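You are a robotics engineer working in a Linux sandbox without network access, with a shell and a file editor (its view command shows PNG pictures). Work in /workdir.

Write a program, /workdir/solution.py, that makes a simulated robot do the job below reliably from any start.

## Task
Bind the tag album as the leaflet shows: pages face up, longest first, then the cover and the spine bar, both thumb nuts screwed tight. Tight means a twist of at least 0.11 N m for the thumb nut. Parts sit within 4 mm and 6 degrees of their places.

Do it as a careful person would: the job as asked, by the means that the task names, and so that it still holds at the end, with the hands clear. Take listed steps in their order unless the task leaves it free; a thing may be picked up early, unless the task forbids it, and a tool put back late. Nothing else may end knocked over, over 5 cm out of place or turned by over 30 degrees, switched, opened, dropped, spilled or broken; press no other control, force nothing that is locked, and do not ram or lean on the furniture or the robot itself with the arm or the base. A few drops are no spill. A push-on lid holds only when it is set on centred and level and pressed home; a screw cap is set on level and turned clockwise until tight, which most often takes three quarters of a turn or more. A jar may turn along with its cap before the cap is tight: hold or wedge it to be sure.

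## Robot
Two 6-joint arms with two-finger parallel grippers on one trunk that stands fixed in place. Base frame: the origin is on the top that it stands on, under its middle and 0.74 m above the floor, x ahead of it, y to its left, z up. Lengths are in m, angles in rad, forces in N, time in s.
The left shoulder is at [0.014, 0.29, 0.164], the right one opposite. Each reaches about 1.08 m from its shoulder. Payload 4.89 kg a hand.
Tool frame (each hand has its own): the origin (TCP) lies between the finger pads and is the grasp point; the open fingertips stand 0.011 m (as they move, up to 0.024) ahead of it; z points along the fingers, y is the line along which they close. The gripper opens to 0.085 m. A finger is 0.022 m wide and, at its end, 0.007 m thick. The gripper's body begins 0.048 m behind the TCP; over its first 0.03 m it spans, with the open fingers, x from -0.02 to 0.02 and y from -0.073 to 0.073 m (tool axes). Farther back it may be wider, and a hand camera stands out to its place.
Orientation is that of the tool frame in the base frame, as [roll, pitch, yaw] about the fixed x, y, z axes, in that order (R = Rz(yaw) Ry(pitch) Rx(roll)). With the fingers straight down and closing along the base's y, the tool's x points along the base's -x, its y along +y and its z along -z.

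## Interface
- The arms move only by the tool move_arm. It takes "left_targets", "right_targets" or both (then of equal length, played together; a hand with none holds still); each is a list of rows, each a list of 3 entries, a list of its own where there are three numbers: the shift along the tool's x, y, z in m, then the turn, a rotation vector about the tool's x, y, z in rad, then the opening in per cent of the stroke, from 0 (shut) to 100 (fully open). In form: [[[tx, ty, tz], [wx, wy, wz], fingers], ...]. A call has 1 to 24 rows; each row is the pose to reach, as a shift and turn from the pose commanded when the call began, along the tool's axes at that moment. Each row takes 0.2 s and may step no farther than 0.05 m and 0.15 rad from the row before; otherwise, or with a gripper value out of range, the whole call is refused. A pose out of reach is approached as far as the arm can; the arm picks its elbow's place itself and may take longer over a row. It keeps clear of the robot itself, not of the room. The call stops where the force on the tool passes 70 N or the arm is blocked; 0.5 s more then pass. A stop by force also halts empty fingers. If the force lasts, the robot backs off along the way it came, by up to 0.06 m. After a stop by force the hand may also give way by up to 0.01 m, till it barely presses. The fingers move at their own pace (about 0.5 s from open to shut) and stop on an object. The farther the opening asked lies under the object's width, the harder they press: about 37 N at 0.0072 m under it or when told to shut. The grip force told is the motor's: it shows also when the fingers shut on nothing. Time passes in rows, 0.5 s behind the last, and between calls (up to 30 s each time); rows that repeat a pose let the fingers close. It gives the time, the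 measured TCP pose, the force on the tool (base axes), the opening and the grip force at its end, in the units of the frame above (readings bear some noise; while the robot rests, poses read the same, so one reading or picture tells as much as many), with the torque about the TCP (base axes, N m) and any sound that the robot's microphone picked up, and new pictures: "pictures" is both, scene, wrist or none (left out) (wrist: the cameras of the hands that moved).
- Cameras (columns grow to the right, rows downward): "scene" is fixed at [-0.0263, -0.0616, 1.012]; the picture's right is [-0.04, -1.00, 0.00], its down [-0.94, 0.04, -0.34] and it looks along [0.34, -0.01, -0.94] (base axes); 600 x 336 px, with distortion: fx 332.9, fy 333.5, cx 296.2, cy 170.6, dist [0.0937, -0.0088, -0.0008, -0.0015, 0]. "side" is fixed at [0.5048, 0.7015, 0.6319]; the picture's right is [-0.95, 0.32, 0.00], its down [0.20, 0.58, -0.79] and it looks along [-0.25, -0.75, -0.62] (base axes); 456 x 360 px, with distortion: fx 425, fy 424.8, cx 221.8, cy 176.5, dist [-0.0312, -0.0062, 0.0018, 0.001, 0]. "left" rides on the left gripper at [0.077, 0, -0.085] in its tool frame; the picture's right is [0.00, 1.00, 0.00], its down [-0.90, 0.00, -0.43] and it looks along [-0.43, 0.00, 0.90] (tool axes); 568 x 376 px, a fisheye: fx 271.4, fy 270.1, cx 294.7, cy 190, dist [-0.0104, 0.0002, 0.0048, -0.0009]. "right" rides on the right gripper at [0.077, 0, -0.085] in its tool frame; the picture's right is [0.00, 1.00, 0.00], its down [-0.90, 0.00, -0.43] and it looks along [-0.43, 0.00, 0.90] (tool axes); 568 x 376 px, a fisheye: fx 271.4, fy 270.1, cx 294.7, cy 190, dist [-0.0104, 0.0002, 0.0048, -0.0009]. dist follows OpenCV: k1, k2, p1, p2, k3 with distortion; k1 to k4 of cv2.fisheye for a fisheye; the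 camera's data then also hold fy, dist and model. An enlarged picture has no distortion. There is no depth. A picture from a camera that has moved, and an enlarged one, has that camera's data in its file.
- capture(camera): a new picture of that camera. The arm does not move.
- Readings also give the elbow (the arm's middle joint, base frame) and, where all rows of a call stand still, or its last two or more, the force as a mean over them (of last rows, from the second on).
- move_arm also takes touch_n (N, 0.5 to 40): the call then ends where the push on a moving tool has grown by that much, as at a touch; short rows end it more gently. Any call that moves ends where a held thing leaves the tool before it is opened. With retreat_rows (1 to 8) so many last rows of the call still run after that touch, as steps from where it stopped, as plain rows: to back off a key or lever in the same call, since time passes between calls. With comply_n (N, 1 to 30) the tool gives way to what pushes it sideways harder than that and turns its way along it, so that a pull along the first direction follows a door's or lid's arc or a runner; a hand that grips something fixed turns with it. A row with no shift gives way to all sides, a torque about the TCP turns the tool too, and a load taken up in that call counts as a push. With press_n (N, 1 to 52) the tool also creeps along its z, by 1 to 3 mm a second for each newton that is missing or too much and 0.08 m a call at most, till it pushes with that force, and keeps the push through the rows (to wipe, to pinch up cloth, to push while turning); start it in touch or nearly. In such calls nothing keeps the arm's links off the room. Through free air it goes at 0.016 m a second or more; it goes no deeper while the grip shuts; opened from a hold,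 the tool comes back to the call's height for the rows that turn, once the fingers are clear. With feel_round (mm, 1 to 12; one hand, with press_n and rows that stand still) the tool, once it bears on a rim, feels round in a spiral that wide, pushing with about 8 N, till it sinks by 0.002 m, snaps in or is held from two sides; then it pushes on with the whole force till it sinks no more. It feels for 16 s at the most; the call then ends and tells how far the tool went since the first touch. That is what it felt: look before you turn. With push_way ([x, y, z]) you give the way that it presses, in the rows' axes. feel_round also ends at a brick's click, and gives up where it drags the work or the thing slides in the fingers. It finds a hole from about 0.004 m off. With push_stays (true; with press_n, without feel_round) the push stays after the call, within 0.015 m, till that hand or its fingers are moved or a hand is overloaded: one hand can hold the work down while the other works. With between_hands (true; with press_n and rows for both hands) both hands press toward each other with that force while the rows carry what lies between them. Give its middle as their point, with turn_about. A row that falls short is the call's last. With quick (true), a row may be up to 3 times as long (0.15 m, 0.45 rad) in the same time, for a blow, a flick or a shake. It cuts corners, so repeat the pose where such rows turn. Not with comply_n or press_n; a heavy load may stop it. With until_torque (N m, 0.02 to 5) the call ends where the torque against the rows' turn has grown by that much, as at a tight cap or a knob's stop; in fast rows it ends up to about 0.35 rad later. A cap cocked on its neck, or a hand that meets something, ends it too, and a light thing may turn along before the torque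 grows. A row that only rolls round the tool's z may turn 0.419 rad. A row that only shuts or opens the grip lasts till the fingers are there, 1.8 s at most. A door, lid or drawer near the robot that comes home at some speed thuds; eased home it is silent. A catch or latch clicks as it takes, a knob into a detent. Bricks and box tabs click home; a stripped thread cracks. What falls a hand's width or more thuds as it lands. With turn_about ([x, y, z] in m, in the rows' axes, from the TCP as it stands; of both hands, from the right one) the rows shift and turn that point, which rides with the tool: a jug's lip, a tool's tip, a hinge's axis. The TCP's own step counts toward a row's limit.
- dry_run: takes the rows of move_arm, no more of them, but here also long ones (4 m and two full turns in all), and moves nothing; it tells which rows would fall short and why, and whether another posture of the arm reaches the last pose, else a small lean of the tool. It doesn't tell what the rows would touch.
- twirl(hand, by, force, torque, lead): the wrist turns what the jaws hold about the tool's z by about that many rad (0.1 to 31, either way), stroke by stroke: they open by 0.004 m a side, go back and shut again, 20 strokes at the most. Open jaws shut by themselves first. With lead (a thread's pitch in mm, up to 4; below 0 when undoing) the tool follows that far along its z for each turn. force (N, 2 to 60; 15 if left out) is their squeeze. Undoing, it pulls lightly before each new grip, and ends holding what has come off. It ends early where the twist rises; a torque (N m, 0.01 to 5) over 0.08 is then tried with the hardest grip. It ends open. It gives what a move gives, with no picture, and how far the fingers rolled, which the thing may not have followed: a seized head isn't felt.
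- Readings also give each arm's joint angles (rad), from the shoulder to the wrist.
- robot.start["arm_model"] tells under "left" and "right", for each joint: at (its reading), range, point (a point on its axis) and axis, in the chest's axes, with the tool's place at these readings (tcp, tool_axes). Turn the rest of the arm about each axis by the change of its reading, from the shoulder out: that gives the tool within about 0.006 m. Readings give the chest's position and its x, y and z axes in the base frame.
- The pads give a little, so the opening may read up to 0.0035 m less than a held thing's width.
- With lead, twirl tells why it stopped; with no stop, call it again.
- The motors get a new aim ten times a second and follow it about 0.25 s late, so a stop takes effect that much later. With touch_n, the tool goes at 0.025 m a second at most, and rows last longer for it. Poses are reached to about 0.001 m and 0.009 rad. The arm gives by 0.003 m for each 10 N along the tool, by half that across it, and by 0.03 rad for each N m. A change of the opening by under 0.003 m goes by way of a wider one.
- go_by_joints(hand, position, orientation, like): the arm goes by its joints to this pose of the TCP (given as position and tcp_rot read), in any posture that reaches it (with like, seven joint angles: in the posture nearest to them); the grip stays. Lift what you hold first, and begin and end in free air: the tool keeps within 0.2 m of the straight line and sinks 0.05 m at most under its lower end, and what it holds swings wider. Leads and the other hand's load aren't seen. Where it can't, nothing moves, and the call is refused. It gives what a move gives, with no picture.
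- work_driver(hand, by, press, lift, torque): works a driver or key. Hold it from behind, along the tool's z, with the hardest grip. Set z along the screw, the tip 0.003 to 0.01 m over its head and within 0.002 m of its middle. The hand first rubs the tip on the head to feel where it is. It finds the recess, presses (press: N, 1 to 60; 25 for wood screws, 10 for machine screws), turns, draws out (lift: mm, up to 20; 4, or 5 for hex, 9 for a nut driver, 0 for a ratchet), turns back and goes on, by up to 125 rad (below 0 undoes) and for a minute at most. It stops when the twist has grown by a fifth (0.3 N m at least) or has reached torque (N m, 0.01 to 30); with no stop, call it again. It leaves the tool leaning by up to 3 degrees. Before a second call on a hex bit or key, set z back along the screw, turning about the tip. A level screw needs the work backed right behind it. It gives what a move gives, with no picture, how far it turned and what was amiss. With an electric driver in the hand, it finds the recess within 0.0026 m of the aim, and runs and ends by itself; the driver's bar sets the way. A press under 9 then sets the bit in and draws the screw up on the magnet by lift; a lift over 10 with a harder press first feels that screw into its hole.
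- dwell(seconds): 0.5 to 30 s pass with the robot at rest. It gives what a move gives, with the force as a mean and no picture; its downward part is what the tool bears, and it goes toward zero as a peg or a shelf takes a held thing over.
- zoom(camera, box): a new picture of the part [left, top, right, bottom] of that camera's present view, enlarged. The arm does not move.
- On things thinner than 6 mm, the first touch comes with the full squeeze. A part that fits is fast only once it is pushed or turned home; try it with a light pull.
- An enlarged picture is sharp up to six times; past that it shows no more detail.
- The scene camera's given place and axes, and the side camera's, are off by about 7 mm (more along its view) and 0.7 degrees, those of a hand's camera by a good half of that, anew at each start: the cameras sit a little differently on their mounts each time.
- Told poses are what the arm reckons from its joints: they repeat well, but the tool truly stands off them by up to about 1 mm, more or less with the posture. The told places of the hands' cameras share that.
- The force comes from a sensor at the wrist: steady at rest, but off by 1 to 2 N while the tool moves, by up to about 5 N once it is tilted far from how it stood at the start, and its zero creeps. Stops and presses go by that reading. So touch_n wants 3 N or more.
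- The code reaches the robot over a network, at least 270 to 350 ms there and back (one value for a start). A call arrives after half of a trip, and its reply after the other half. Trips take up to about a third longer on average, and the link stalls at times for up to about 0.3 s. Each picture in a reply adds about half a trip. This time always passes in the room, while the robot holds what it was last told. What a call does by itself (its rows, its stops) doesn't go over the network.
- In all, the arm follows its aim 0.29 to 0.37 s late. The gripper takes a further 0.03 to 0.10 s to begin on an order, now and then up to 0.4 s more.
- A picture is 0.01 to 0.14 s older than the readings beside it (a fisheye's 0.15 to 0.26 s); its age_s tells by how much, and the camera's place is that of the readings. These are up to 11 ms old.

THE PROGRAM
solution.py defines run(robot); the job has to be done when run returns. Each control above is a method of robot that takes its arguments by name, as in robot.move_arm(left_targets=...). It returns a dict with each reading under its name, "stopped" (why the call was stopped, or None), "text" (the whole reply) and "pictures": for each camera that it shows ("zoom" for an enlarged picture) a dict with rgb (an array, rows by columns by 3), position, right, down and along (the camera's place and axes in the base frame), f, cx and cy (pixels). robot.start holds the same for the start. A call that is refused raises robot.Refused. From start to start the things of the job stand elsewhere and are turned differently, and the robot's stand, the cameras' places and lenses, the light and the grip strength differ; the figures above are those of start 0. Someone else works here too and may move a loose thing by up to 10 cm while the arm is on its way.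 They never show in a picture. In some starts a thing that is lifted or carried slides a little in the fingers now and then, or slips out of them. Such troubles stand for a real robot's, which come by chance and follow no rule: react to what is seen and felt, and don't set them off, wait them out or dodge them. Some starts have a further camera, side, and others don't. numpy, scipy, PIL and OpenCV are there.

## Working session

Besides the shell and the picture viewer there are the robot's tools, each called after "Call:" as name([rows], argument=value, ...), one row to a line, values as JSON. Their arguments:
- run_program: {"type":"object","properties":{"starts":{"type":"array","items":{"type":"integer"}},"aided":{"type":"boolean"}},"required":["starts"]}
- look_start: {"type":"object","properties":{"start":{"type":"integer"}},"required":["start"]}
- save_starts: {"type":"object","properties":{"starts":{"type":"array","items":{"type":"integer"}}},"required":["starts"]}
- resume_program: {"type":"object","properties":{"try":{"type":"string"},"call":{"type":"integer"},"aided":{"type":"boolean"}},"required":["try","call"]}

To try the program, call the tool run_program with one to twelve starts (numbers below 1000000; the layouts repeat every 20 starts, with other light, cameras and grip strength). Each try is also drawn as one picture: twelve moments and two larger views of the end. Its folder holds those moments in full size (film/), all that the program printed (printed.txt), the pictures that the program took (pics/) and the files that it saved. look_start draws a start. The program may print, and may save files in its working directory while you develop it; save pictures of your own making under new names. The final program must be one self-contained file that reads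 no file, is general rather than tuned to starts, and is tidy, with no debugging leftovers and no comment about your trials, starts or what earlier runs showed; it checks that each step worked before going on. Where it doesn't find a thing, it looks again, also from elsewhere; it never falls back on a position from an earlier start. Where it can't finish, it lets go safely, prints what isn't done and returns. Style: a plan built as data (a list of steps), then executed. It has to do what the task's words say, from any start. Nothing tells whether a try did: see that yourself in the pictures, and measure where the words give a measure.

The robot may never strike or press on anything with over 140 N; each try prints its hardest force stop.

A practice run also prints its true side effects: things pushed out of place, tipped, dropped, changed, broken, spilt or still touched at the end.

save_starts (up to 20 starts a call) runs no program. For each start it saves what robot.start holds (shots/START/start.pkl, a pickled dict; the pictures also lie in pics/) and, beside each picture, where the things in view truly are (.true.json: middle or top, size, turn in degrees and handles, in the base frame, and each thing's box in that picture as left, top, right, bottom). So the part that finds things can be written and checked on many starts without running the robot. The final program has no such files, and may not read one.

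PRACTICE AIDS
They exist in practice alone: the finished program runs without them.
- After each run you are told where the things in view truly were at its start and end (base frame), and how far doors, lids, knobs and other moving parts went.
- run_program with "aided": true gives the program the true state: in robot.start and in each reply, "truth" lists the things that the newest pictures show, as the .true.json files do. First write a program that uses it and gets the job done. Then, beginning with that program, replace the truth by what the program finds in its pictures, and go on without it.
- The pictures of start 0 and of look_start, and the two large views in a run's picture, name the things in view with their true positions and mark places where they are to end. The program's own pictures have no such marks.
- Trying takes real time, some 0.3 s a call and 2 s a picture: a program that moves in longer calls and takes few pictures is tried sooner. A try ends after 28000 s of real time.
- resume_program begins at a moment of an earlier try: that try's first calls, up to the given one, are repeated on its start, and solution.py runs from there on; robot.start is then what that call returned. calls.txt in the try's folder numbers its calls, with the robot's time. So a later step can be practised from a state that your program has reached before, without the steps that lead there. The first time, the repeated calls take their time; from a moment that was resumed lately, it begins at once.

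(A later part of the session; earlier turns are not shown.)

```bash
cd /workdir && cut -c1-220 runs/012_start1/printed.txt | head -190
```

```text
done: make room for the working hand
   [35s #21] calib 6 [ 1.63 -0.72  4.41] [-0.36  0.3   0.17] misfit 0.09
done: calibrate its camera
   [43s #24] pic7 the bar None sup 0.48 
   [47s #26] pic8 the bar [245.  145.6  21.8] hd 0.1 tilt 1.4 sup 0.90 err [-0.1  0.6  0.8] true yaw 0.0 tilt 0
   [62s #36] view_album back [324.1 168.4  14.2] hd 89.9 tilt 0.0 sup 0.91
   [62s #36] measure_back [('the 159 mm page', [-0.03999999910593033, -0.30000001192092896, 0.3400000035762787]), ('the 149 mm page', [-0.38999998569488525, -0.09000000357627869, 0.47999998927116394]), ('the 140 mm page'
done: find the parts
   [65s #39] pic14 the 159 mm page [254.4 -51.6  21. ] hd 89.8 tilt 0.2 sup 0.96 err [-0.9  1.  -0.2] true yaw -90.0 tilt 0
   [73s #44] grip tcp [ 254.6 -118.4   32.5] hd 89.9 tilt 179.9 w 0.056 F 20.0 held [66.7 -0.4 11.7] hd 0.1 tilt 179.8
   [78s #46] carry tcp [324.6 101.2  78.3] hd 89.9 tilt 179.9
   [78s #47] pic15 the 159 mm page [324.4 168.   67.1] hd 89.8 tilt 0.3 sup 0.92 err [-0.8  0.7 -0.1] true yaw -90.0 tilt 0
   [84s #49] STOP move_arm stopped in row 11 (right hand): the force on the tool changed by as much as was asked; the commanded pose now  [0.3247 0.1017 0.0336] w 0.056
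   [86s #50] let_go tcp [324.6 101.7  33.6] hd 89.9 tilt 179.6 held [66.8 -0.3 11.3] hd 0.1 tilt 179.7
   [89s #53] view_album back [324.4 168.2  14.2] hd 89.8 tilt 0.0 sup 0.85
   [89s #53] pic16 the 159 mm page [324.6 168.5  17.9] hd 89.7 tilt 0.3 sup 0.88 err [-0.7  1.1 -0.1] true yaw -90.0 tilt 0
done: put page 1 on the posts
   [92s #56] pic17 the 149 mm page [354.5 373.4  21.4] hd 89.8 tilt 0.1 sup 0.96 err [-0.7  1.2  0.3] true yaw -90.0 tilt 0
   [100s #61] grip tcp [354.3 311.3  32.8] hd 89.8 tilt 179.9 w 0.056 F 22.5 held [62.1  0.  11.5] hd -0.0 tilt 180.0
   [105s #63] carry tcp [324.1 105.7  79. ] hd 89.8 tilt 179.9
   [105s #64] pic18 the 149 mm page [323.9 167.9  67.1] hd 89.7 tilt 0.4 sup 0.90 err [-0.4  0.7  0.1] true yaw -90.0 tilt 0
   [110s #66] STOP move_arm stopped in row 10 (right hand): the force on the tool changed by as much as was asked; the commanded pose now  [0.3245 0.1063 0.0376] w 0.056
   [112s #67] let_go tcp [324.4 106.3  37.6] hd 89.8 tilt 179.5 held [62.2 -0.4 12. ] hd 0.1 tilt 179.7
   [115s #70] view_album back [324.6 168.3  14.2] hd 89.8 tilt 0.0 sup 0.87
   [115s #70] pic19 the 149 mm page [324.6 168.6  21.9] hd 89.6 tilt 0.3 sup 0.88 err [-0.9  1.4 -0.1] true yaw -90.0 tilt 0
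done: put page 2 on the posts
   [119s #73] pic20 the 140 mm page [454.5 -61.7  20.8] hd 89.8 tilt 0.1 sup 0.93 err [-0.7  0.3 -0.2] true yaw -90.0 tilt 0
   [126s #78] grip tcp [ 454.8 -120.    32.5] hd 89.8 tilt 179.7 w 0.056 F 19.7 held [58.3 -0.6 11.5] hd -0.0 tilt 179.7
   [132s #80] carry tcp [324.2 109.6  79. ] hd 89.8 tilt 179.7
   [132s #81] pic21 the 140 mm page [324.1 167.   63.6] hd 89.5 tilt 0.6 sup 0.89 err [-1.4 -0.  -0. ] true yaw -90.0 tilt 1
   [139s #84] let_go tcp [324.5 110.3  43.1] hd 90.3 tilt 179.8 held [57.4 -0.4 15.1] hd 0.3 tilt 179.7
   [141s #87] view_album back [324.2 168.2  14.2] hd 89.9 tilt 0.0 sup 0.92
   [141s #87] pic22 the 140 mm page [323.7 167.7  25.6] hd 90.0 tilt 0.1 sup 0.89 err [-1.3 -0.3 -0.4] true yaw -90.0 tilt 0
done: put page 3 on the posts
   [145s #90] pic23 the 129 mm page [254.2 363.2  21. ] hd 89.8 tilt 0.1 sup 0.94 err [-0.9  0.8 -0. ] true yaw -90.0 tilt 0
   [152s #95] grip tcp [254.5 310.6  32.6] hd 89.8 tilt 179.8 w 0.056 F 20.2 held [52.6 -0.5 11.8] hd -0.1 tilt 179.8
   [157s #97] carry tcp [324.3 115.6  79. ] hd 89.8 tilt 179.7
   [157s #98] pic24 the 129 mm page [324.1 168.3  67.4] hd 89.7 tilt 0.7 sup 0.88 err [-1.3  0.9 -0.5] true yaw -90.0 tilt 1
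   [162s #100] STOP move_arm stopped in row 6 (right hand): the force on the tool changed by as much as was asked; the commanded pose now l [0.3245 0.1166 0.0595] w 0.056
   [163s #101] let_go tcp [324.  115.6  59.7] hd 89.8 tilt 179.0 held [52.7 -0.5 11.6] hd 0.1 tilt 179.0
   [166s #104] view_album back [324.3 168.6  14.2] hd 89.8 tilt 0.0 sup 0.94
   [166s #104] pic25 the 129 mm page [324.6 168.9  29.8] hd 89.4 tilt 0.4 sup 0.89 err [-1.   0.5 -0.2] true yaw -90.0 tilt 0
done: put page 4 on the posts
   [170s #107] pic26 the 119 mm page [354.5 -71.8  20.6] hd 89.8 tilt 0.2 sup 0.90 err [-0.7  0.9 -0.3] true yaw -90.0 tilt 0
   [178s #112] grip tcp [ 354.9 -119.4   32.8] hd 89.9 tilt 179.9 w 0.056 F 22.1 held [47.6 -0.5 12.1] hd 0.1 tilt 179.8
   [183s #114] carry tcp [324.2 121.   79. ] hd 89.9 tilt 179.9
   [183s #115] pic27 the 119 mm page [323.8 168.1  66.6] hd 89.8 tilt 0.1 sup 0.88 err [-0.4  0.8 -0.4] true yaw -90.0 tilt 0
   [189s #118] let_go tcp [324.6 121.2  48.6] hd 89.9 tilt 180.0 held [47.2 -0.5 12.3] hd 0.1 tilt 179.8
   [192s #121] view_album back [324.2 168.7  14.2] hd 89.8 tilt 0.0 sup 0.87
   [192s #121] pic28 the 119 mm page [324.1 169.1  33.8] hd 89.5 tilt 0.0 sup 0.89 err [-1.3  0.8 -0.2] true yaw -90.0 tilt 0
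done: put page 5 on the posts
   [196s #124] pic29 the 110 mm page [454.3 353.   20.9] hd 89.8 tilt 0.2 sup 0.91 err [-0.9  0.1 -0.2] true yaw -90.0 tilt 0
   [203s #129] grip tcp [454.  311.1  31.6] hd 89.8 tilt 179.9 w 0.056 F 20.6 held [41.9  0.1 10.7] hd -0.0 tilt 179.7
   [209s #131] carry tcp [324.1 126.4  78.7] hd 89.8 tilt 179.9
   [209s #132] pic30 the 110 mm page [323.6 168.6  68.6] hd 89.7 tilt 1.4 sup 0.87 err [-0.7 -0.3 -0.4] true yaw -90.0 tilt 1
   [213s #134] STOP move_arm stopped in row 6 (right hand): the force on the tool changed by as much as was asked; the commanded pose now l [0.3252 0.1264 0.0547] w 0.056
   [215s #135] let_go tcp [325.2 126.4  54.7] hd 89.8 tilt 178.7 held [42.2 -0.7 10.1] hd 0.1 tilt 178.5
   [218s #138] view_album back [324.5 168.6  14.2] hd 89.9 tilt 0.0 sup 0.86
   [218s #138] pic31 the 110 mm page [325.1 168.8  37.7] hd 89.6 tilt 0.5 sup 0.88 err [-0.2 -0.1 -0.4] true yaw -90.0 tilt 0
done: put page 6 on the posts
   [221s #141] pic32 the cover [439.2 133.   20.4] hd 89.8 tilt 0.2 sup 0.92 err [-1.   0.5 -0.4] true yaw -90.0 tilt 0
   [229s #146] grip tcp [439.5  96.   32.5] hd 89.9 tilt 179.6 w 0.056 F 19.7 held [37.1 -0.4 11.8] hd 0.1 tilt 179.7
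   [232s #148] carry tcp [324.5 131.   79.2] hd 89.8 tilt 179.8
   [232s #149] pic33 the cover [324.2 168.   67.8] hd 89.6 tilt 0.8 sup 0.86 err [-1.2  0.5 -0.4] true yaw -90.0 tilt 1
   [237s #151] STOP move_arm stopped in row 5 (right hand): the force on the tool changed by as much as was asked; the commanded pose now l [0.3249 0.1318 0.0593] w 0.056
   [238s #152] let_go tcp [324.8 131.8  59.4] hd 90.3 tilt 178.9 held [37.  -0.5 11.4] hd 0.2 tilt 179.0
   [241s #155] view_album back [324.5 168.7  14.2] hd 89.9 tilt 0.0 sup 0.87
   [241s #155] pic34 the cover [324.7 169.2  41.2] hd 90.0 tilt 0.3 sup 0.90 err [-0.3  0.7 -0.6] true yaw -90.0 tilt 0
done: put the cover on
   [246s #158] pic35 the bar [244.2 145.3  20.9] hd 0.0 tilt 1.0 sup 0.95 err [-0.8  0.3 -0.1] true yaw 0.0 tilt 0
   [254s #163] grip tcp [244.6 145.3  32.6] hd -180.0 tilt 178.9 w 0.056 F 24.9 held [ 0.1 -0.  11.7] hd 180.0 tilt 179.7
   [260s #165] carry tcp [324.3 169.   79.3] hd 90.0 tilt 179.6
   [260s #166] pic36 the bar [323.4 167.4  66.7] hd 90.0 tilt 0.5 sup 0.85 err [-1.6 -1.6 -1.3] true yaw -90.0 tilt 1
   [264s #168] STOP move_arm stopped in row 4 (right hand): the force on the tool changed by as much as was asked; the commanded pose now l [0.3248 0.1701 0.0691] w 0.056
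   [265s #170] pic37 the bar [324.6 169.3  61.9] hd 90.0 tilt 0.6 sup 0.85 err [-1.4 -0.7 -1.1] true yaw -90.0 tilt 1
   [269s #172] STOP move_arm stopped in row 4 (right hand): the force on the tool changed by as much as was asked; the commanded pose now l [0.3252 0.1708 0.0696] w 0.056
   [270s #174] pic38 the bar [324.3 168.3  61.9] hd 89.8 tilt 0.4 sup 0.84 err [-0.7 -0.7 -1.1] true yaw -90.0 tilt 1
   [274s #176] STOP move_arm stopped in row 4 (right hand): the force on the tool changed by as much as was asked; the commanded pose now l [0.3254 0.1711 0.0693] w 0.056
   [275s #178] pic39 the bar [324.4 169.4  62.3] hd -90.7 tilt 0.6 sup 0.85 err [-0.6 -0.6 -0.7] true yaw -91.0 tilt 1
   [281s #181] let_go tcp [325.7 169.8  60.4] hd 89.9 tilt 179.6 held [-1.7 -0.8 12.3] hd -0.0 tilt 179.7
   [284s #184] view_album back [324.5 168.9  14.2] hd 89.8 tilt 0.0 sup 0.90
   [284s #184] pic40 the bar [325.  169.6  48. ] hd -90.3 tilt 5.4 sup 0.86 err [-0.9  0.5 -1. ] true yaw -90.0 tilt 1
   [287s #187] pic41 the bar None sup 0.69 
   [289s #190] pic42 the bar [323.1  32.   22.5] hd 91.9 tilt 20.2 sup 0.73 err [ -1.8 -68.3   4.7] true yaw -90.0 tilt 0
   [292s #193] pic43 the bar None sup 0.65 
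   [295s #196] pic44 the bar [325.4 170.4  46.9] hd -90.7 tilt 3.1 sup 0.93 err [-0.6  1.5 -2.1] true yaw -90.0 tilt 1
   [298s #199] pic45 the bar None sup 0.68 
   [301s #202] pic46 the bar [324.4 136.6  74.1] hd -0.4 tilt 11.3 sup 0.75 err [-1.6  6.  32.1] true yaw -90.0 tilt 0
trouble (put the spine bar on): the bar is not to be found
   [307s #206] pic47 the bar [324.6 169.2  50.3] hd -90.1 tilt 1.0 sup 0.91 err [-1.4  0.2  1.3] true yaw -90.0 tilt 1
   [312s #209] pic48 the bar [325.  168.9  49. ] hd -90.1 tilt 2.1 sup 0.83 err [-1.  -0.1  0. ] true yaw -90.0 tilt 1
   [319s #214] view_album back [324.7 168.7  14.2] hd 89.8 tilt 0.0 sup 0.82
   [319s #214] pic49 the bar [324.8 169.2  45. ] hd 90.1 tilt 4.2 sup 0.86 err [-1.1  0.1 -1. ] true yaw -90.0 tilt 0
done: put the spine bar on
   [321s #216] view_album back [324.4 168.9  14.2] hd 89.8 tilt 0.0 sup 0.85
   [321s #217] pic51 nut None sup 0.26 
   [339s #227] STOP move_arm stopped in row 13 (right hand): the arm was blocked (forearm on something outside); the commanded pose is now  [ 0.1661 -0.0922  0.0948] w 0.0851
trouble (screw the first nut tight): the right hand did not get to [ 0.161 -0.106  0.095]: stopped in row 13 (right hand): the arm was blocked (forearm on something outside); the commanded pose is now the measured one
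   [345s #231] view_album back [324.4 168.8  14.2] hd 89.8 tilt 0.0 sup 0.86
   [345s #232] pic57 nut None sup 0.26 
   [349s #236] pic59 nut [133.1 -35.9   6.5] hd -0.0 tilt 0.1 sup 0.84 err [-0.9 -0.9 -0.5] true yaw 129.0 tilt 0
   [353s #240] pic60 nut [133.1 -35.6   7.1] hd -0.0 tilt 0.4 sup 0.82 err [-0.9 -0.6  0.1] true yaw 129.0 tilt 0
trouble (screw the first nut tight): the fingers have not caught the part
   [366s #248] view_album back [324.6 168.8  14.2] hd 89.8 tilt 0.0 sup 0.86
   [366s #249] pic62 nut None sup 0.26 
   [371s #253] pic64 nut [ 160.  -108.8    6.6] hd 0.1 tilt 1.0 sup 0.86 err [-1.  -0.8 -0.4] true yaw -83.0 tilt 0
   [374s #255] STOP move_arm stopped in row 4 (right hand): the arm was blocked (forearm on something outside); the commanded pose is now t [ 0.1525 -0.0843  0.0938] w 0.05
trouble (screw the first nut tight): the right hand did not get to [ 0.16  -0.109  0.095]: stopped in row 4 (right hand): the arm was blocked (forearm on something outside); the commanded pose is now the measured one
   [379s #259] view_album back [324.4 168.6  14.2] hd 89.8 tilt 0.0 sup 0.83
   [379s #260] pic66 nut None sup 0.26 
   [384s #262] STOP move_arm stopped in row 9 (right hand): the arm was blocked (forearm on something outside); the commanded pose is now t [ 0.1688 -0.0821  0.0929] w 0.0851
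trouble (screw the first nut tight): the right hand did not get to [ 0.16  -0.109  0.095]: stopped in row 9 (right hand): the arm was blocked (forearm on something outside); the commanded pose is now the measured one
   [390s #266] view_album back [324.4 168.7  14.2] hd 89.8 tilt 0.0 sup 0.85
   [390s #267] pic68 nut None sup 0.27 
   [399s #275] STOP move_arm stopped in row 7 (right hand): the arm was blocked (forearm on something outside); the commanded pose is now t [ 0.1757 -0.0812  0.1013] w 0.0851
trouble (screw the first nut tight): the right hand did not get to [ 0.161 -0.106  0.095]: stopped in row 7 (right hand): the arm was blocked (forearm on something outside); the commanded pose is now the measured one
   [403s #278] view_album back [324.6 168.7  14.2] hd 89.8 tilt 0.0 sup 0.84
   [403s #279] pic72 nut None sup 0.27 
   [407s #283] pic74 nut None sup 0.35 
   [435s #302] STOP move_arm stopped in row 13 (right hand): the arm was blocked (forearm on something outside); the commanded pose is now  [ 0.163  -0.0847  0.0894] w 0.0851
trouble (screw the first nut tight): the right hand did not get to [ 0.161 -0.107  0.095]: stopped in row 13 (right hand): the arm was blocked (forearm on something outside); the commanded pose is now the measured one
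   [440s #306] view_album back [324.4 168.9  14.2] hd 89.8 tilt 0.0 sup 0.85
   [440s #307] pic83 nut None sup 0.27 
   [444s #311] pic85 nut [106.8  56.7   6.6] hd 0.0 tilt 0.3 sup 0.85 err [-1.2 -0.3 -0.4] true yaw 127.0 tilt 0
   [450s #315] pic86 nut [106.8  57.2   7.7] hd 0.0 tilt 0.6 sup 0.86 err [-1.2  0.2  0.7] true yaw 127.0 tilt 0
   [457s #319] grip tcp [107.   57.   28.4] hd 149.7 tilt 179.7 w 0.0176 F 19.0 held [ 0.1  0.1 20.7] hd 149.7 tilt 179.1
   [462s #321] carry tcp [342.4 169.3  86.4] hd 89.6 tilt 179.8
   [462s #322] pic87 nut [341.8 168.   65.1] hd -60.1 tilt 1.2 sup 0.78 err [-1.2  0.   0.1] true yaw 67.0 tilt 1
   [466s #324] STOP move_arm stopped in row 6 (right hand): the force on the tool changed by as much as was asked; the commanded pose now l [0.343  0.1694 0.0789] w 0.0176
   [468s #325] let_go tcp [343.2 170.5  78.8] hd 89.6 tilt 179.9 held [-1.3 -0.6 21.3] hd 149.7 tilt 178.8
   [468s #326] pic88 nut [342.6 168.5  57.8] hd 89.8 tilt 0.9 sup 0.83 err [-0.4 -0.5 -0.2] true yaw 67.0 tilt 0
   [468s #327] pic89 nut [342.6 168.5  57.8] hd 89.8 tilt 0.9 sup 0.83 err [-0.4 -0.5 -0.2] true yaw 67.0 tilt 0
   [540s #329] twirl False rolled 19.024 strokes 7 tcp [342.2 168.7  76.2] hd 80.3 tilt 179.5
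   [540s #330] pic90 nut [341.7 168.3  55.8] hd 89.8 tilt 0.9 sup 0.83 err [-0.3  0.3  0.8] true yaw 59.0 tilt 0
   [602s #332] twirl False rolled 15.882 strokes 6 tcp [342.5 167.7  74.7] hd 79.3 tilt 179.2
   [602s #333] pic91 nut [342.1 167.4  53.5] hd 89.8 tilt 1.1 sup 0.78 err [-0.9  0.4  0.5] true yaw -129.0 tilt 0
   [629s #335] STOP twirl the twist at the wrist rose to the torque asked for [0.3424 0.1681 0.0738] w 0.0272
   [629s #335] twirl True rolled 2.548 strokes 3 tcp [342.4 168.1  73.8] hd 128.0 tilt 179.8
   [629s #336] pic92 nut [342.3 167.5  52.9] hd 89.8 tilt 1.3 sup 0.75 err [-0.7 -0.5 -0.1] true yaw 59.0 tilt 0
   [635s #340] twist 0.037 w 0.0272 F 0.0
   [642s #345] twist 0.070 w 0.018 F 26.3
   [647s #349] twist 0.053 w 0.0176 F 25.6
   [652s #353] twist 0.063 w 0.0176 F 25.4
   [658s #357] twist 0.093 w 0.0176 F 25.2
   [663s #361] twist 0.080 w 0.0176 F 25.5
   [668s #365] twist 0.090 w 0.0176 F 25.7
   [673s #369] twist 0.087 w 0.0176 F 25.5
   [678s #373] twist 0.103 w 0.0176 F 26.2
   [683s #377] twist 0.087 w 0.0173 F 26.0
   [688s #381] twist 0.093 w 0.0173 F 25.7
   [694s #385] twist 0.093 w 0.0176 F 25.5
   [715s #387] STOP twirl the twist at the wrist rose to the torque asked for [0.3428 0.1675 0.0739] w 0.0275
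   [715s #387] twirl True rolled 0.017 strokes 2 tcp [342.8 167.5  73.9] hd -117.9 tilt 179.6
   [715s #388] pic93 nut [342.  167.8  53. ] hd 89.8 tilt 1.3 sup 0.83 err [-1.  -0.2 -0. ] true yaw 47.0 tilt 0
   [724s #392] twist 0.040 w 0.0275 F 0.1
   [731s #397] twist 0.093 w 0.018 F 25.7
   [736s #401] twist 0.103 w 0.0176 F 25.9
   [742s #405] twist 0.090 w 0.0176 F 26.0
   [747s #409] twist 0.083 w 0.0176 F 25.9
   [752s #413] twist 0.080 w 0.018 F 25.3
   [757s #417] twist 0.077 w 0.018 F 25.9
   [762s #421] twist 0.080 w 0.0176 F 25.5
   [767s #425] twist 0.060 w 0.0176 F 25.9
   [772s #429] twist 0.083 w 0.0176 F 26.5
   [778s #433] twist 0.087 w 0.0176 F 25.6
   [783s #437] twist 0.093 w 0.0176 F 25.6
   [804s #439] STOP twirl the twist at the wrist rose to the torque asked for [0.3421 0.1682 0.0737] w 0.0265
   [804s #439] twirl True rolled 0.017 strokes 2 tcp [342.1 168.2  73.7] hd -118.8 tilt 179.8
   [804s #440] pic94 nut [341.6 168.2  53. ] hd 89.8 tilt 1.4 sup 0.84 err [-0.4  0.2  0. ] true yaw 45.0 tilt 0
   [813s #444] twist 0.033 w 0.0281 F 0.0
   [820s #449] twist 0.090 w 0.018 F 26.0
   [826s #453] twist 0.103 w 0.018 F 26.4
   [831s #457] twist 0.050 w 0.0176 F 25.9
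   [836s #461] twist 0.083 w 0.0176 F 26.3
   [841s #465] twist 0.083 w 0.0176 F 25.8
   [846s #469] twist 0.097 w 0.018 F 25.8
   [851s #473] twist 0.080 w 0.018 F 25.5
   [856s #477] twist 0.093 w 0.0176 F 25.8
   [861s #481] twist 0.070 w 0.0176 F 25.6
   [866s #485] twist 0.080 w 0.0176 F 25.4
   [872s #489] twist 0.107 w 0.0176 F 25.5
   [893s #491] STOP twirl the twist at the wrist rose to the torque asked for [0.3424 0.1688 0.0736] w 0.0265
   [893s #491] twirl True rolled 0.017 strokes 2 tcp [342.4 168.8  73.6] hd -119.7 tilt 179.8
   [893s #492] pic95 nut [341.1 168.2  53.3] hd 89.8 tilt 1.3 sup 0.83 err [-0.9  0.2  0.3] true yaw 44.0 tilt 0
   [903s #496] twist 0.027 w 0.0284 F 0.0
   [910s #501] twist 0.093 w 0.018 F 25.5
   [915s #505] twist 0.080 w 0.018 F 25.7
   [920s #509] twist 0.090 w 0.018 F 26.1
   [925s #513] twist 0.080 w 0.0176 F 25.8
   [930s #517] twist 0.087 w 0.0176 F 26.2
```

View /workdir/runs/012_start1/film.png

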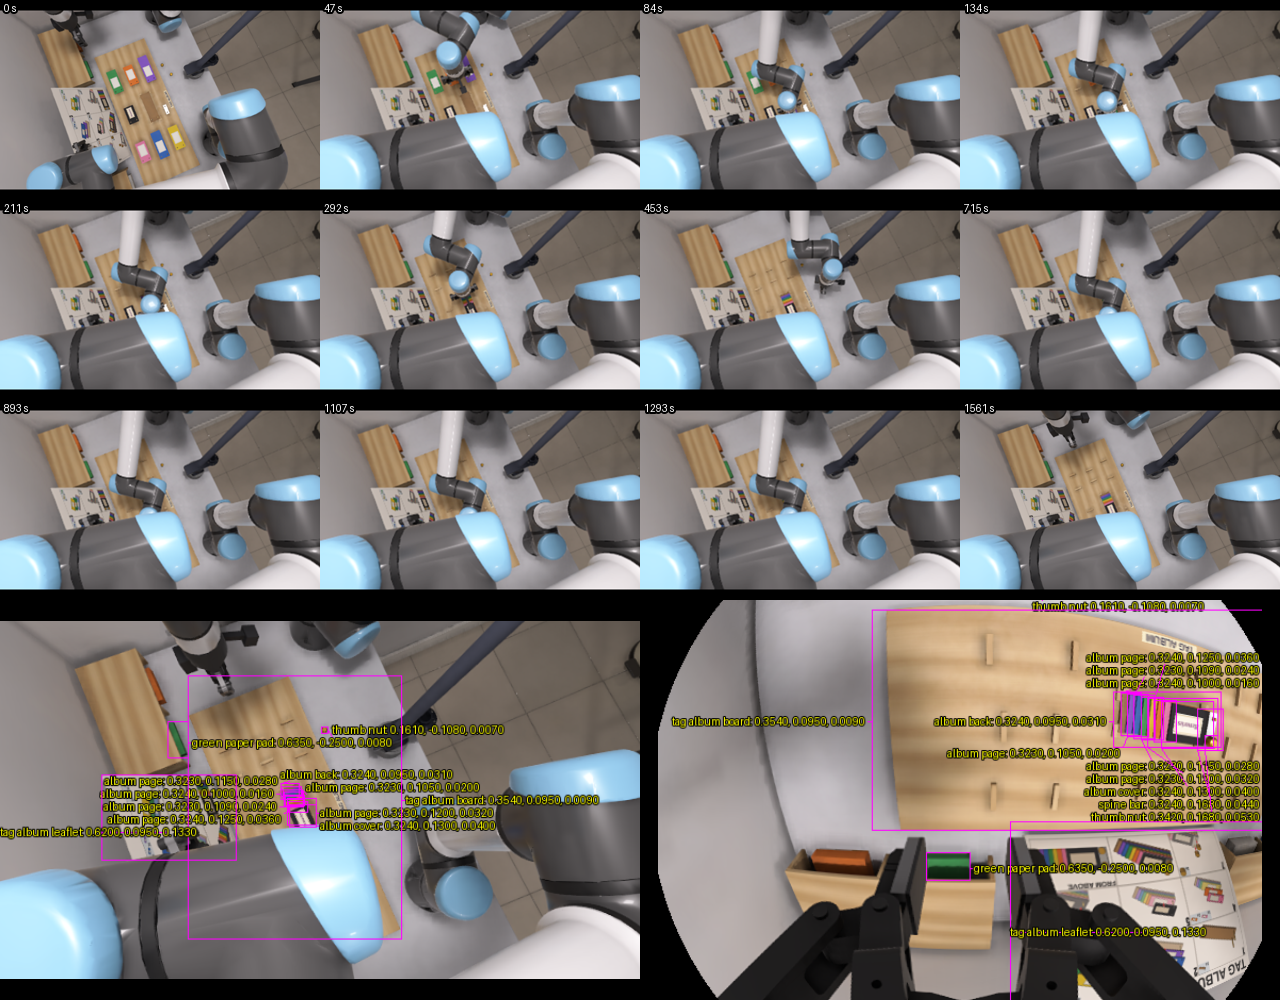

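```bash
cd /workdir && for s in 1 6 10; do ls -la --time-style=full-iso runs/012_start$s | awk '{print $5,$7,$9}'; ls -la --time-style=full-iso runs/012_start$s/pics | awk '{print $7,$9}' | sed -n '4p;$p'; done; nproc; free -g; sed -n 190,260p runs/012_start1/printed.txt | cut -c1-160
```

```text
  
4096 18:38:23.002796924 .
4096 17:31:16.426627089 ..
17023 00:00:00.000000000 calls.txt
4096 18:38:22.874796918 film
1354820 00:00:00.000000000 film.png
37350700 18:37:21.178794316 log.pkl
12288 18:33:20.030631092 pics
23846 18:37:21.152095755 printed.txt
68402 17:31:14.804665874 solution.py
00:00:00.000000000 000_left.json
00:00:00.000000000 888_zoom.png
  
4096 19:22:43.038909120 .
4096 17:31:16.426627089 ..
35700 00:00:00.000000000 calls.txt
4096 19:22:42.902909114 film
1412864 00:00:00.000000000 film.png
159416612 19:20:37.178903811 log.pkl
36864 19:20:29.857075730 pics
40478 19:20:36.992062723 printed.txt
68402 17:31:15.404855054 solution.py
00:00:00.000000000 000_left.json
00:00:00.000000000 989_zoom.png
  
4096 18:04:28.354711106 .
4096 17:31:16.426627089 ..
20003 00:00:00.000000000 calls.txt
4096 18:04:28.286711103 film
1365635 00:00:00.000000000 film.png
59582945 18:03:31.010708687 log.pkl
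12288 18:03:05.393940383 pics
27046 18:03:30.982708686 printed.txt
68402 17:31:16.431683018 solution.py
00:00:00.000000000 000_left.json
00:00:00.000000000 992_zoom.png
2
               total        used        free      shared  buff/cache   available
Mem:               3           0           3           0           0           3
Swap:              0           0           0
   [930s #517] twist 0.087 w 0.0176 F 26.2
   [936s #521] twist 0.093 w 0.018 F 25.3
   [941s #525] twist 0.070 w 0.018 F 26.2
   [946s #529] twist 0.097 w 0.018 F 26.0
   [951s #533] twist 0.057 w 0.0176 F 25.8
   [956s #537] twist 0.093 w 0.0176 F 25.7
   [962s #541] twist 0.083 w 0.0176 F 25.7
   [982s #543] STOP twirl the twist at the wrist rose to the torque asked for [0.342  0.1683 0.0744] w 0.0265
   [982s #543] twirl True rolled 0.017 strokes 2 tcp [342.  168.3  74.4] hd -119.8 tilt 179.9
trouble (screw the first nut tight): the nut does not get tight
   [990s #547] view_album back [324.4 168.9  14.2] hd 89.8 tilt 0.0 sup 0.45
   [990s #548] pic97 nut [341.9 167.8  52.9] hd 89.8 tilt 3.9 sup 0.75 err [-0.1 -0.2 -0.1] true yaw 42.0 tilt 0
   [990s #549] pic98 nut [341.9 167.8  53. ] hd 89.8 tilt 4.0 sup 0.75 err [-0.1 -0.2 -0. ] true yaw 42.0 tilt 0
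   [1016s #553] STOP twirl the twist at the wrist rose to the torque asked for [0.3419 0.1685 0.0733] w 0.0281
   [1016s #553] twirl True rolled 0.122 strokes 2 tcp [341.9 168.5  73.3] hd -99.1 tilt 179.6
   [1016s #554] pic99 nut [341.2 168.3  52.9] hd 89.8 tilt 1.4 sup 0.79 err [-0.8  0.3 -0.1] true yaw 42.0 tilt 0
   [1027s #558] twist 0.037 w 0.0281 F 0.1
   [1034s #563] twist 0.090 w 0.018 F 25.8
   [1039s #567] twist 0.083 w 0.018 F 25.4
   [1044s #571] twist 0.100 w 0.018 F 25.8
   [1049s #575] twist 0.083 w 0.0176 F 25.8
   [1054s #579] twist 0.083 w 0.0176 F 26.2
   [1060s #583] twist 0.007 w 0.0176 F 25.2
   [1065s #587] twist 0.083 w 0.018 F 25.7
   [1070s #591] twist 0.077 w 0.018 F 26.3
   [1075s #595] twist 0.073 w 0.0176 F 26.4
   [1080s #599] twist 0.090 w 0.0176 F 25.8
   [1085s #603] twist 0.097 w 0.0176 F 25.6
   [1107s #605] STOP twirl the twist at the wrist rose to the torque asked for [0.342  0.1685 0.0738] w 0.0265
   [1107s #605] twirl True rolled 0.017 strokes 2 tcp [342.  168.5  73.8] hd -120.4 tilt 179.9
   [1107s #606] pic100 nut [341.  168.1  53.1] hd 89.8 tilt 1.3 sup 0.83 err [-1.   0.1  0.1] true yaw 41.0 tilt 0
   [1116s #610] twist 0.040 w 0.0281 F 0.2
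   [1123s #615] twist 0.107 w 0.018 F 25.9
   [1128s #619] twist 0.113 w 0.018 F 26.3
   [1134s #623] twist 0.110 w 0.018 F 25.8
   [1139s #627] twist 0.037 w 0.018 F 25.3
   [1144s #631] twist 0.103 w 0.0176 F 25.7
   [1149s #635] twist 0.103 w 0.0176 F 25.9
   [1154s #639] twist 0.110 w 0.0176 F 26.2
   [1159s #643] twist 0.077 w 0.018 F 25.3
   [1165s #647] twist 0.087 w 0.018 F 25.5
   [1170s #651] twist 0.083 w 0.0176 F 25.7
   [1175s #655] twist 0.070 w 0.0176 F 25.8
   [1197s #657] STOP twirl the twist at the wrist rose to the torque asked for [0.3417 0.1683 0.0742] w 0.0265
   [1197s #657] twirl True rolled 0.017 strokes 2 tcp [341.7 168.3  74.2] hd -121.2 tilt 179.8
   [1197s #658] pic101 nut [341.  168.   53.1] hd 89.8 tilt 1.3 sup 0.83 err [-1.   0.   0.1] true yaw 40.0 tilt 0
   [1206s #662] twist 0.043 w 0.0284 F 0.1
   [1213s #667] twist 0.097 w 0.018 F 25.3
   [1218s #671] twist 0.087 w 0.018 F 25.8
   [1224s #675] twist 0.097 w 0.018 F 25.7
   [1229s #679] twist 0.103 w 0.018 F 25.6
   [1234s #683] twist 0.097 w 0.018 F 25.5
   [1239s #687] twist 0.097 w 0.0176 F 25.6
   [1244s #691] twist 0.070 w 0.0176 F 25.8
   [1249s #695] twist 0.083 w 0.018 F 25.9
   [1254s #699] twist 0.080 w 0.018 F 25.8
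   [1260s #703] twist 0.090 w 0.018 F 25.8
   [1265s #707] twist 0.060 w 0.0176 F 25.9
   [1286s #709] STOP twirl the twist at the wrist rose to the torque asked for [0.342  0.1684 0.0738] w 0.0275
   [1286s #709] twirl True rolled 0.017 strokes 2 tcp [342.  168.4  73.8] hd -123.2 tilt 179.7
   [1286s #710] pic102 nut [341.1 168.1  53.2] hd 89.8 tilt 1.3 sup 0.82 err [-0.9  0.1  0.2] true yaw 38.0 tilt 0
   [1296s #714] twist 0.030 w 0.0275 F 0.1
   [1303s #719] twist 0.097 w 0.018 F 25.7
   [1308s #723] twist 0.113 w 0.018 F 26.1
   [1313s #727] twist 0.113 w 0.018 F 25.5
   [1318s #731] twist 0.110 w 0.018 F 25.4
   [1323s #735] twist 0.097 w 0.018 F 26.0
   [1328s #739] twist 0.080 w 0.018 F 25.7
   [1334s #743] twist 0.090 w 0.0176 F 25.5
   [1339s #747] twist 0.093 w 0.0176 F 26.3
   [1344s #751] twist 0.087 w 0.018 F 25.6
```

```bash
cd /workdir && awk '/spine bar on/{f=1} f' runs/012_start6/printed.txt | cut -c1-190 | head -120; grep -n "trouble\|done" runs/012_start6/printed.txt | cut -c1-200
```

```text
done: put the spine bar on
   [301s #191] view_album back [325.4 167.7  12.9] hd 89.9 tilt 0.0 sup 0.82
   [301s #192] pic42 nut None sup 0.26 
   [320s #204] pic48 nut [184.7 -11.8  10. ] hd 5.4 tilt 32.4 sup 0.88 err [-0.3 -0.8 -0. ] true yaw -40.0 tilt 33
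   [320s #208] choose: tried 4 [184.7 -11.8  30.5] hd 150.2 tilt 180.0
   [327s #211] pic49 nut None sup 0.48 
   [327s #211] pic49 nut None sup 0.32 
   [338s #217] pic50 nut None sup 0.10 
   [338s #217] pic50 nut None sup 0.60 
   [341s #220] pic51 nut None sup 0.08 
   [341s #220] pic51 nut None sup 0.35 
trouble (screw the first nut tight): the views of the nut do not agree
   [354s #225] view_album back [325.6 167.4  12.9] hd 89.9 tilt 0.0 sup 0.83
   [354s #226] pic53 nut None sup 0.27 
   [363s #236] pic57 nut [161.6  62.6   5.5] hd 0.0 tilt 0.1 sup 0.86 err [-0.4 -1.4 -1.5] true yaw -31.0 tilt 0
   [368s #240] pic58 nut [161.6  62.8   5.8] hd 0.0 tilt 0.2 sup 0.84 err [-0.4 -1.2 -1.2] true yaw -31.0 tilt 0
   [375s #244] grip tcp [161.8  62.8  26.8] hd 105.1 tilt 179.9 w 0.0181 F 22.3 held [ 0.  -0.1 21. ] hd 105.1 tilt 179.7
   [378s #246] STOP move_arm stopped in row 2 (right hand): the held thing left the tool; the commanded pose is now the measured one [0.1632 0.0638 0.0601] w 0.0111
trouble (screw the first nut tight): the part slipped out of the fingers
   [380s #247] let_go tcp [162.9  63.7  60.2] hd 104.6 tilt 179.8 held [ 0.  -0.1 21. ] hd 105.1 tilt 179.7
   [383s #250] view_album back [325.4 167.6  12.9] hd 89.9 tilt 0.0 sup 0.81
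   [383s #251] pic60 nut None sup 0.29 
   [387s #255] pic62 nut [163.9 112.9   5.9] hd 3.7 tilt 84.9 sup 0.92 err [-0.1 -1.1 -3.1] true yaw -177.0 tilt 86
   [393s #259] pic63 nut [163.9 113.2   8.3] hd 4.1 tilt 84.9 sup 0.87 err [-0.1 -0.8 -0.7] true yaw -177.0 tilt 86
   [401s #263] grip tcp [163.9  99.9  25.8] hd 90.9 tilt 140.0 w 0.0178 F 18.9 held [-1.1  0.2 22. ] hd 68.6 tilt 135.1
   [406s #266] carry tcp [253.3 320.   61.9] hd 90.0 tilt 155.4
   [409s #267] STOP move_arm stopped in row 9 (right hand): the force on the tool changed by as much as was asked; the commanded pose now l [0.2541 0.3197 0.0371] w 0.0178
   [411s #268] let_go tcp [254.2 319.8  37.4] hd 90.0 tilt 155.5 held [-1.1  0.2 22. ] hd 68.6 tilt 135.1
   [417s #274] pic65 nut [254.  310.8  13.6] hd -0.0 tilt 0.3 sup 0.85 err [ 0.  -1.2 -1.4] true yaw -157.0 tilt 0
   [421s #278] pic66 nut [254.  311.2  14.4] hd -0.0 tilt 0.4 sup 0.84 err [ 0.  -0.8 -0.6] true yaw -157.0 tilt 0
   [429s #282] grip tcp [253.8 311.   34.9] hd 105.1 tilt 180.0 w 0.0178 F 18.9 held [ 0.1  0.3 20.5] hd 105.1 tilt 179.6
   [433s #284] carry tcp [343.  167.7  84.9] hd 89.8 tilt 179.9
   [433s #285] pic67 nut [343.1 167.   64.4] hd -15.3 tilt 0.8 sup 0.87 err [ 0.1 -2.  -0.6] true yaw -172.0 tilt 0
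   [437s #287] STOP move_arm stopped in row 5 (right hand): the force on the tool changed by as much as was asked; the commanded pose now l [0.3431 0.1684 0.0792] w 0.0178
   [439s #289] pic68 nut [343.  167.8  64.6] hd -15.2 tilt 0.6 sup 0.88 err [ 0.  -1.2 -0.4] true yaw -168.0 tilt 0
   [443s #291] STOP move_arm stopped in row 6 (right hand): the force on the tool changed by as much as was asked; the commanded pose now l [0.3434 0.1683 0.0776] w 0.0178
   [445s #292] let_go tcp [343.4 168.3  77.6] hd 89.8 tilt 179.9 held [-0.6 -0.1 20.6] hd 105.1 tilt 179.3
   [445s #293] pic69 nut [343.5 167.4  56.9] hd 89.9 tilt 0.8 sup 0.87 err [-0.5 -1.6 -1.1] true yaw -167.0 tilt 0
   [445s #294] pic70 nut [343.5 167.4  56.9] hd 89.9 tilt 0.9 sup 0.87 err [-0.5 -1.6 -1.1] true yaw -167.0 tilt 0
   [507s #296] twirl False rolled 15.882 strokes 6 tcp [342.2 168.3  76. ] hd 79.8 tilt 180.0
   [507s #297] pic71 nut [342.2 167.6  54.8] hd 89.9 tilt 0.6 sup 0.86 err [-0.8 -1.4 -1.2] true yaw 8.0 tilt 0
   [579s #299] twirl False rolled 19.024 strokes 7 tcp [343.5 168.5  72.1] hd 79.4 tilt 179.6
   [579s #300] pic72 nut [343.4 167.3  52.3] hd 89.9 tilt 0.8 sup 0.79 err [-0.6 -1.7 -0.7] true yaw 7.0 tilt 0
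   [606s #302] STOP twirl the twist at the wrist rose to the torque asked for [0.3426 0.1675 0.0729] w 0.0274
   [606s #302] twirl True rolled 2.81 strokes 3 tcp [342.6 167.5  72.9] hd 113.7 tilt 179.7
   [606s #303] pic73 nut [343.1 166.1  51.9] hd 89.9 tilt 1.2 sup 0.77 err [ 0.1 -1.9 -1.1] true yaw -177.0 tilt 0
   [612s #307] twist -0.023 w 0.0274 F 0.1
   [619s #312] twist 0.010 w 0.0181 F 31.8
   [624s #316] twist -0.010 w 0.0178 F 31.6
   [630s #320] twist -0.020 w 0.0178 F 31.8
   [635s #324] twist -0.007 w 0.0178 F 31.6
   [640s #328] twist -0.017 w 0.017 F 31.5
   [646s #332] twist 0.000 w 0.017 F 31.7
   [651s #336] twist 0.010 w 0.0178 F 31.1
   [656s #340] twist 0.020 w 0.0178 F 31.7
   [662s #344] twist 0.013 w 0.0178 F 31.9
   [667s #348] twist 0.030 w 0.0178 F 31.7
   [672s #352] twist 0.033 w 0.0178 F 31.6
   [693s #354] STOP twirl the twist at the wrist rose to the torque asked for [0.343  0.1667 0.0723] w 0.0263
   [693s #354] twirl True rolled 0.017 strokes 2 tcp [343.  166.7  72.3] hd -119.8 tilt 179.6
   [693s #355] pic74 nut [343.3 167.   51.8] hd 89.9 tilt 0.9 sup 0.81 err [-0.7 -1.  -1.2] true yaw 171.0 tilt 0
   [703s #359] twist -0.020 w 0.0285 F 0.1
   [710s #364] twist 0.047 w 0.0181 F 32.2
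   [715s #368] twist 0.053 w 0.0181 F 32.3
   [721s #372] twist 0.040 w 0.0181 F 31.9
   [726s #376] twist 0.027 w 0.0181 F 32.0
   [731s #380] twist 0.030 w 0.0181 F 32.0
   [737s #384] twist 0.030 w 0.0181 F 31.6
   [742s #388] twist 0.017 w 0.0181 F 31.8
   [747s #392] twist 0.013 w 0.0178 F 31.9
   [752s #396] twist -0.030 w 0.0178 F 32.0
   [758s #400] twist 0.000 w 0.0178 F 32.0
   [763s #404] twist 0.010 w 0.017 F 31.9
   [785s #406] STOP twirl the twist at the wrist rose to the torque asked for [0.3431 0.1674 0.0718] w 0.0274
   [785s #406] twirl True rolled 0.0 strokes 2 tcp [343.1 167.4  71.8] hd -124.9 tilt 179.5
   [785s #407] pic75 nut [343.3 166.9  52.1] hd 89.9 tilt 1.0 sup 0.83 err [-0.7 -1.1 -0.9] true yaw 167.0 tilt 0
   [794s #411] twist -0.020 w 0.0274 F 0.0
   [801s #416] twist 0.063 w 0.0178 F 32.0
   [806s #420] twist 0.057 w 0.0178 F 31.7
   [812s #424] twist 0.050 w 0.0181 F 31.8
   [817s #428] twist 0.073 w 0.0181 F 31.6
   [822s #432] twist 0.050 w 0.0181 F 32.0
   [828s #436] twist 0.033 w 0.0181 F 31.7
   [833s #440] twist 0.057 w 0.0181 F 31.7
   [838s #444] twist 0.053 w 0.0181 F 31.7
   [844s #448] twist 0.007 w 0.0181 F 32.0
   [849s #452] twist 0.027 w 0.0178 F 32.1
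   [854s #456] twist -0.007 w 0.0178 F 31.6
   [876s #458] STOP twirl the twist at the wrist rose to the torque asked for [0.3435 0.1674 0.0728] w 0.0274
   [876s #458] twirl True rolled 0.14 strokes 2 tcp [343.5 167.4  72.8] hd -128.6 tilt 179.8
   [876s #459] pic76 nut [343.4 167.   51.7] hd 89.9 tilt 1.0 sup 0.83 err [-0.6 -1.  -1.3] true yaw 164.0 tilt 0
   [886s #463] twist -0.020 w 0.0274 F 0.0
   [893s #468] twist 0.057 w 0.0178 F 31.8
   [898s #472] twist 0.050 w 0.0178 F 31.4
   [904s #476] twist 0.067 w 0.0178 F 32.1
   [909s #480] twist 0.080 w 0.0178 F 31.8
   [914s #484] twist 0.080 w 0.0181 F 32.1
   [920s #488] twist 0.053 w 0.0181 F 32.0
   [925s #492] twist 0.060 w 0.0181 F 32.0
   [930s #496] twist 0.047 w 0.0181 F 32.3
   [935s #500] twist 0.043 w 0.0181 F 31.8
   [941s #504] twist 0.050 w 0.0181 F 31.9
   [946s #508] twist 0.043 w 0.0178 F 32.2
   [968s #510] STOP twirl the twist at the wrist rose to the torque asked for [0.3432 0.1675 0.0726] w 0.0274
   [968s #510] twirl True rolled 0.14 strokes 2 tcp [343.2 167.5  72.6] hd -132.2 tilt 179.8
trouble (screw the first nut tight): the nut does not get tight
   [976s #514] view_album back [325.4 167.6  12.9] hd 89.9 tilt 0.0 sup 0.45
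   [976s #515] pic78 nut [343.7 166.6  51.9] hd 89.9 tilt 2.5 sup 0.80 err [-0.3 -1.4 -1.1] true yaw 161.0 tilt 0
   [976s #516] pic79 nut [343.6 166.7  52. ] hd 89.9 tilt 2.4 sup 0.80 err [-0.4 -1.3 -1. ] true yaw 161.0 tilt 0
   [1003s #520] STOP twirl the twist at the wrist rose to the torque asked for [0.3436 0.1669 0.073 ] w 0.0263
   [1003s #520] twirl True rolled 0.0 strokes 2 tcp [343.6 166.9  73. ] hd -92.8 tilt 179.6
   [1003s #521] pic80 nut [343.5 167.   51.9] hd 89.9 tilt 0.8 sup 0.85 err [-0.5 -1.  -1.1] true yaw 161.0 tilt 0
   [1014s #525] twist -0.017 w 0.0285 F 0.0
   [1021s #530] twist 0.077 w 0.017 F 32.2
   [1026s #534] twist 0.087 w 0.017 F 32.3
   [1032s #538] twist 0.087 w 0.0178 F 32.1
   [1037s #542] twist 0.093 w 0.0178 F 31.9
   [1042s #546] twist 0.083 w 0.0178 F 32.3
   [1047s #550] twist 0.080 w 0.0178 F 32.3
   [1053s #554] twist 0.080 w 0.0181 F 32.1
1:done: make room for the working hand
3:done: calibrate its camera
8:done: find the parts
16:done: put page 1 on the posts
24:done: put page 2 on the posts
33:done: put page 3 on the posts
42:done: put page 4 on the posts
51:done: put page 5 on the posts
60:done: put page 6 on the posts
69:done: put the cover on
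83:done: put the spine bar on
94:trouble (screw the first nut tight): the views of the nut do not agree
101:trouble (screw the first nut tight): the part slipped out of the fingers
188:trouble (screw the first nut tight): the nut does not get tight
267:done: screw the first nut tight
345:trouble (screw the second nut tight): the nut does not get tight
377:trouble (screw the second nut tight): no loose nut is to be found
410:trouble (screw the second nut tight): no loose nut is to be found
442:trouble (screw the second nut tight): no loose nut is to be found
471:trouble (screw the second nut tight): no loose nut is to be found
509:trouble (screw the second nut tight): no loose nut is to be found
542:trouble (screw the second nut tight): no loose nut is to be found
576:trouble (screw the second nut tight): no loose nut is to be found
578:done: let go
579:done: take the hand away
```

```bash
cd /workdir && ls runs; grep -l twirl runs/*/printed.txt; sed -n 325,345p runs/012_start1/calls.txt; for r in runs/00[5-9]* runs/010*; do echo == $r; grep -i -n "twirl\|Tz\|torque" $r/printed.txt | cut -c1-260 | head -40; done
```

```text
002_start6
003_start0
004_start0
005_start0
006_start0
007_start0
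008_start0
009_start0
010_start0
011_start10
011_start6
012_start1
012_start10
012_start6
runs/009_start0/printed.txt
runs/010_start0/printed.txt
runs/012_start1/printed.txt
runs/012_start6/printed.txt
325 448.3 s move_arm
326 449.6 s move_arm
327 450.0 s zoom
328 452.0 s move_arm
329 453.4 s move_arm
330 455.5 s move_arm
331 457.2 s move_arm
332 458.8 s move_arm
333 462.3 s move_arm
334 462.6 s zoom
335 464.2 s move_arm
336 466.3 s move_arm
337 468.0 s move_arm
338 468.3 s zoom
339 468.9 s zoom
340 470.5 s move_arm
341 540.0 s twirl
342 540.4 s zoom
343 542.2 s move_arm
344 601.5 s twirl
345 601.9 s zoom
== runs/005_start0
== runs/006_start0
== runs/007_start0
== runs/008_start0
== runs/009_start0
19:twirl right t 303.5 p [0.2572, 0.118, 0.0774] r [-3.133, 0.002, 2.138] F [-0.6, -0.4, 0.7] T [0.07, -0.08, 0.01] w 0.0276 g 0.0 stop 
23:twirl right t 352.7 p [0.2575, 0.1182, 0.0755] r [-3.129, -0.009, 2.698] F [-0.4, -0.2, -0.4] T [0.03, -0.06, 0.0] w 0.0273 g 0.1 stop 
== runs/010_start0
2:twirl {'by': 14, 'force': 15, 'torque': 0.15, 'lead': 1.0} right t 409.5 p [0.2575, 0.1193, 0.0733] r [-3.122, -0.011, 1.974] F [-0.6, 0.3, 0.2] T [-0.04, -0.08, 0.0] w 0.0273 g 0.1 stop the twist at the wrist rose to the torque asked for
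3:      >> ['fingers rolled: 13.282', 'strokes: 6', 'stopped: the twist at the wrist rose to the torque asked for']
4:{'stopped': 'the twist at the wrist rose to the torque asked for', 'clock': 409.5, 'fingers rolled': 13.282, 'strokes': 6}
6:twirl {'by': 2, 'force': 15, 'torque': 0.15, 'lead': 1.0} right t 421.9 p [0.2573, 0.1194, 0.0733] r [-3.124, -0.011, 1.88] F [-0.8, 0.4, -0.3] T [-0.06, -0.12, 0.0] w 0.0264 g 0.1 stop the twist at the wrist rose to the torque asked for
7:      >> ['fingers rolled: 0.017', 'strokes: 2', 'stopped: the twist at the wrist rose to the torque asked for']
8:{'stopped': 'the twist at the wrist rose to the torque asked for', 'clock': 421.9, 'fingers rolled': 0.017, 'strokes': 2}
20:twirl {'by': 2, 'force': 15, 'torque': 0.3, 'lead': 1.0} right t 476.2 p [0.2584, 0.1201, 0.0716] r [-3.124, -0.005, 1.416] F [-0.5, 0.1, -0.5] T [-0.03, -0.1, 0.01] w 0.0264 g 0.0 stop 
24:twirl {'by': 2, 'force': 40, 'torque': 0.6, 'lead': 1.0} right t 499.9 p [0.2572, 0.1195, 0.071] r [-3.126, -0.007, 1.529] F [-0.5, -0.2, -0.4] T [0.04, -0.08, 0.01] w 0.0264 g 0.1 stop 
```

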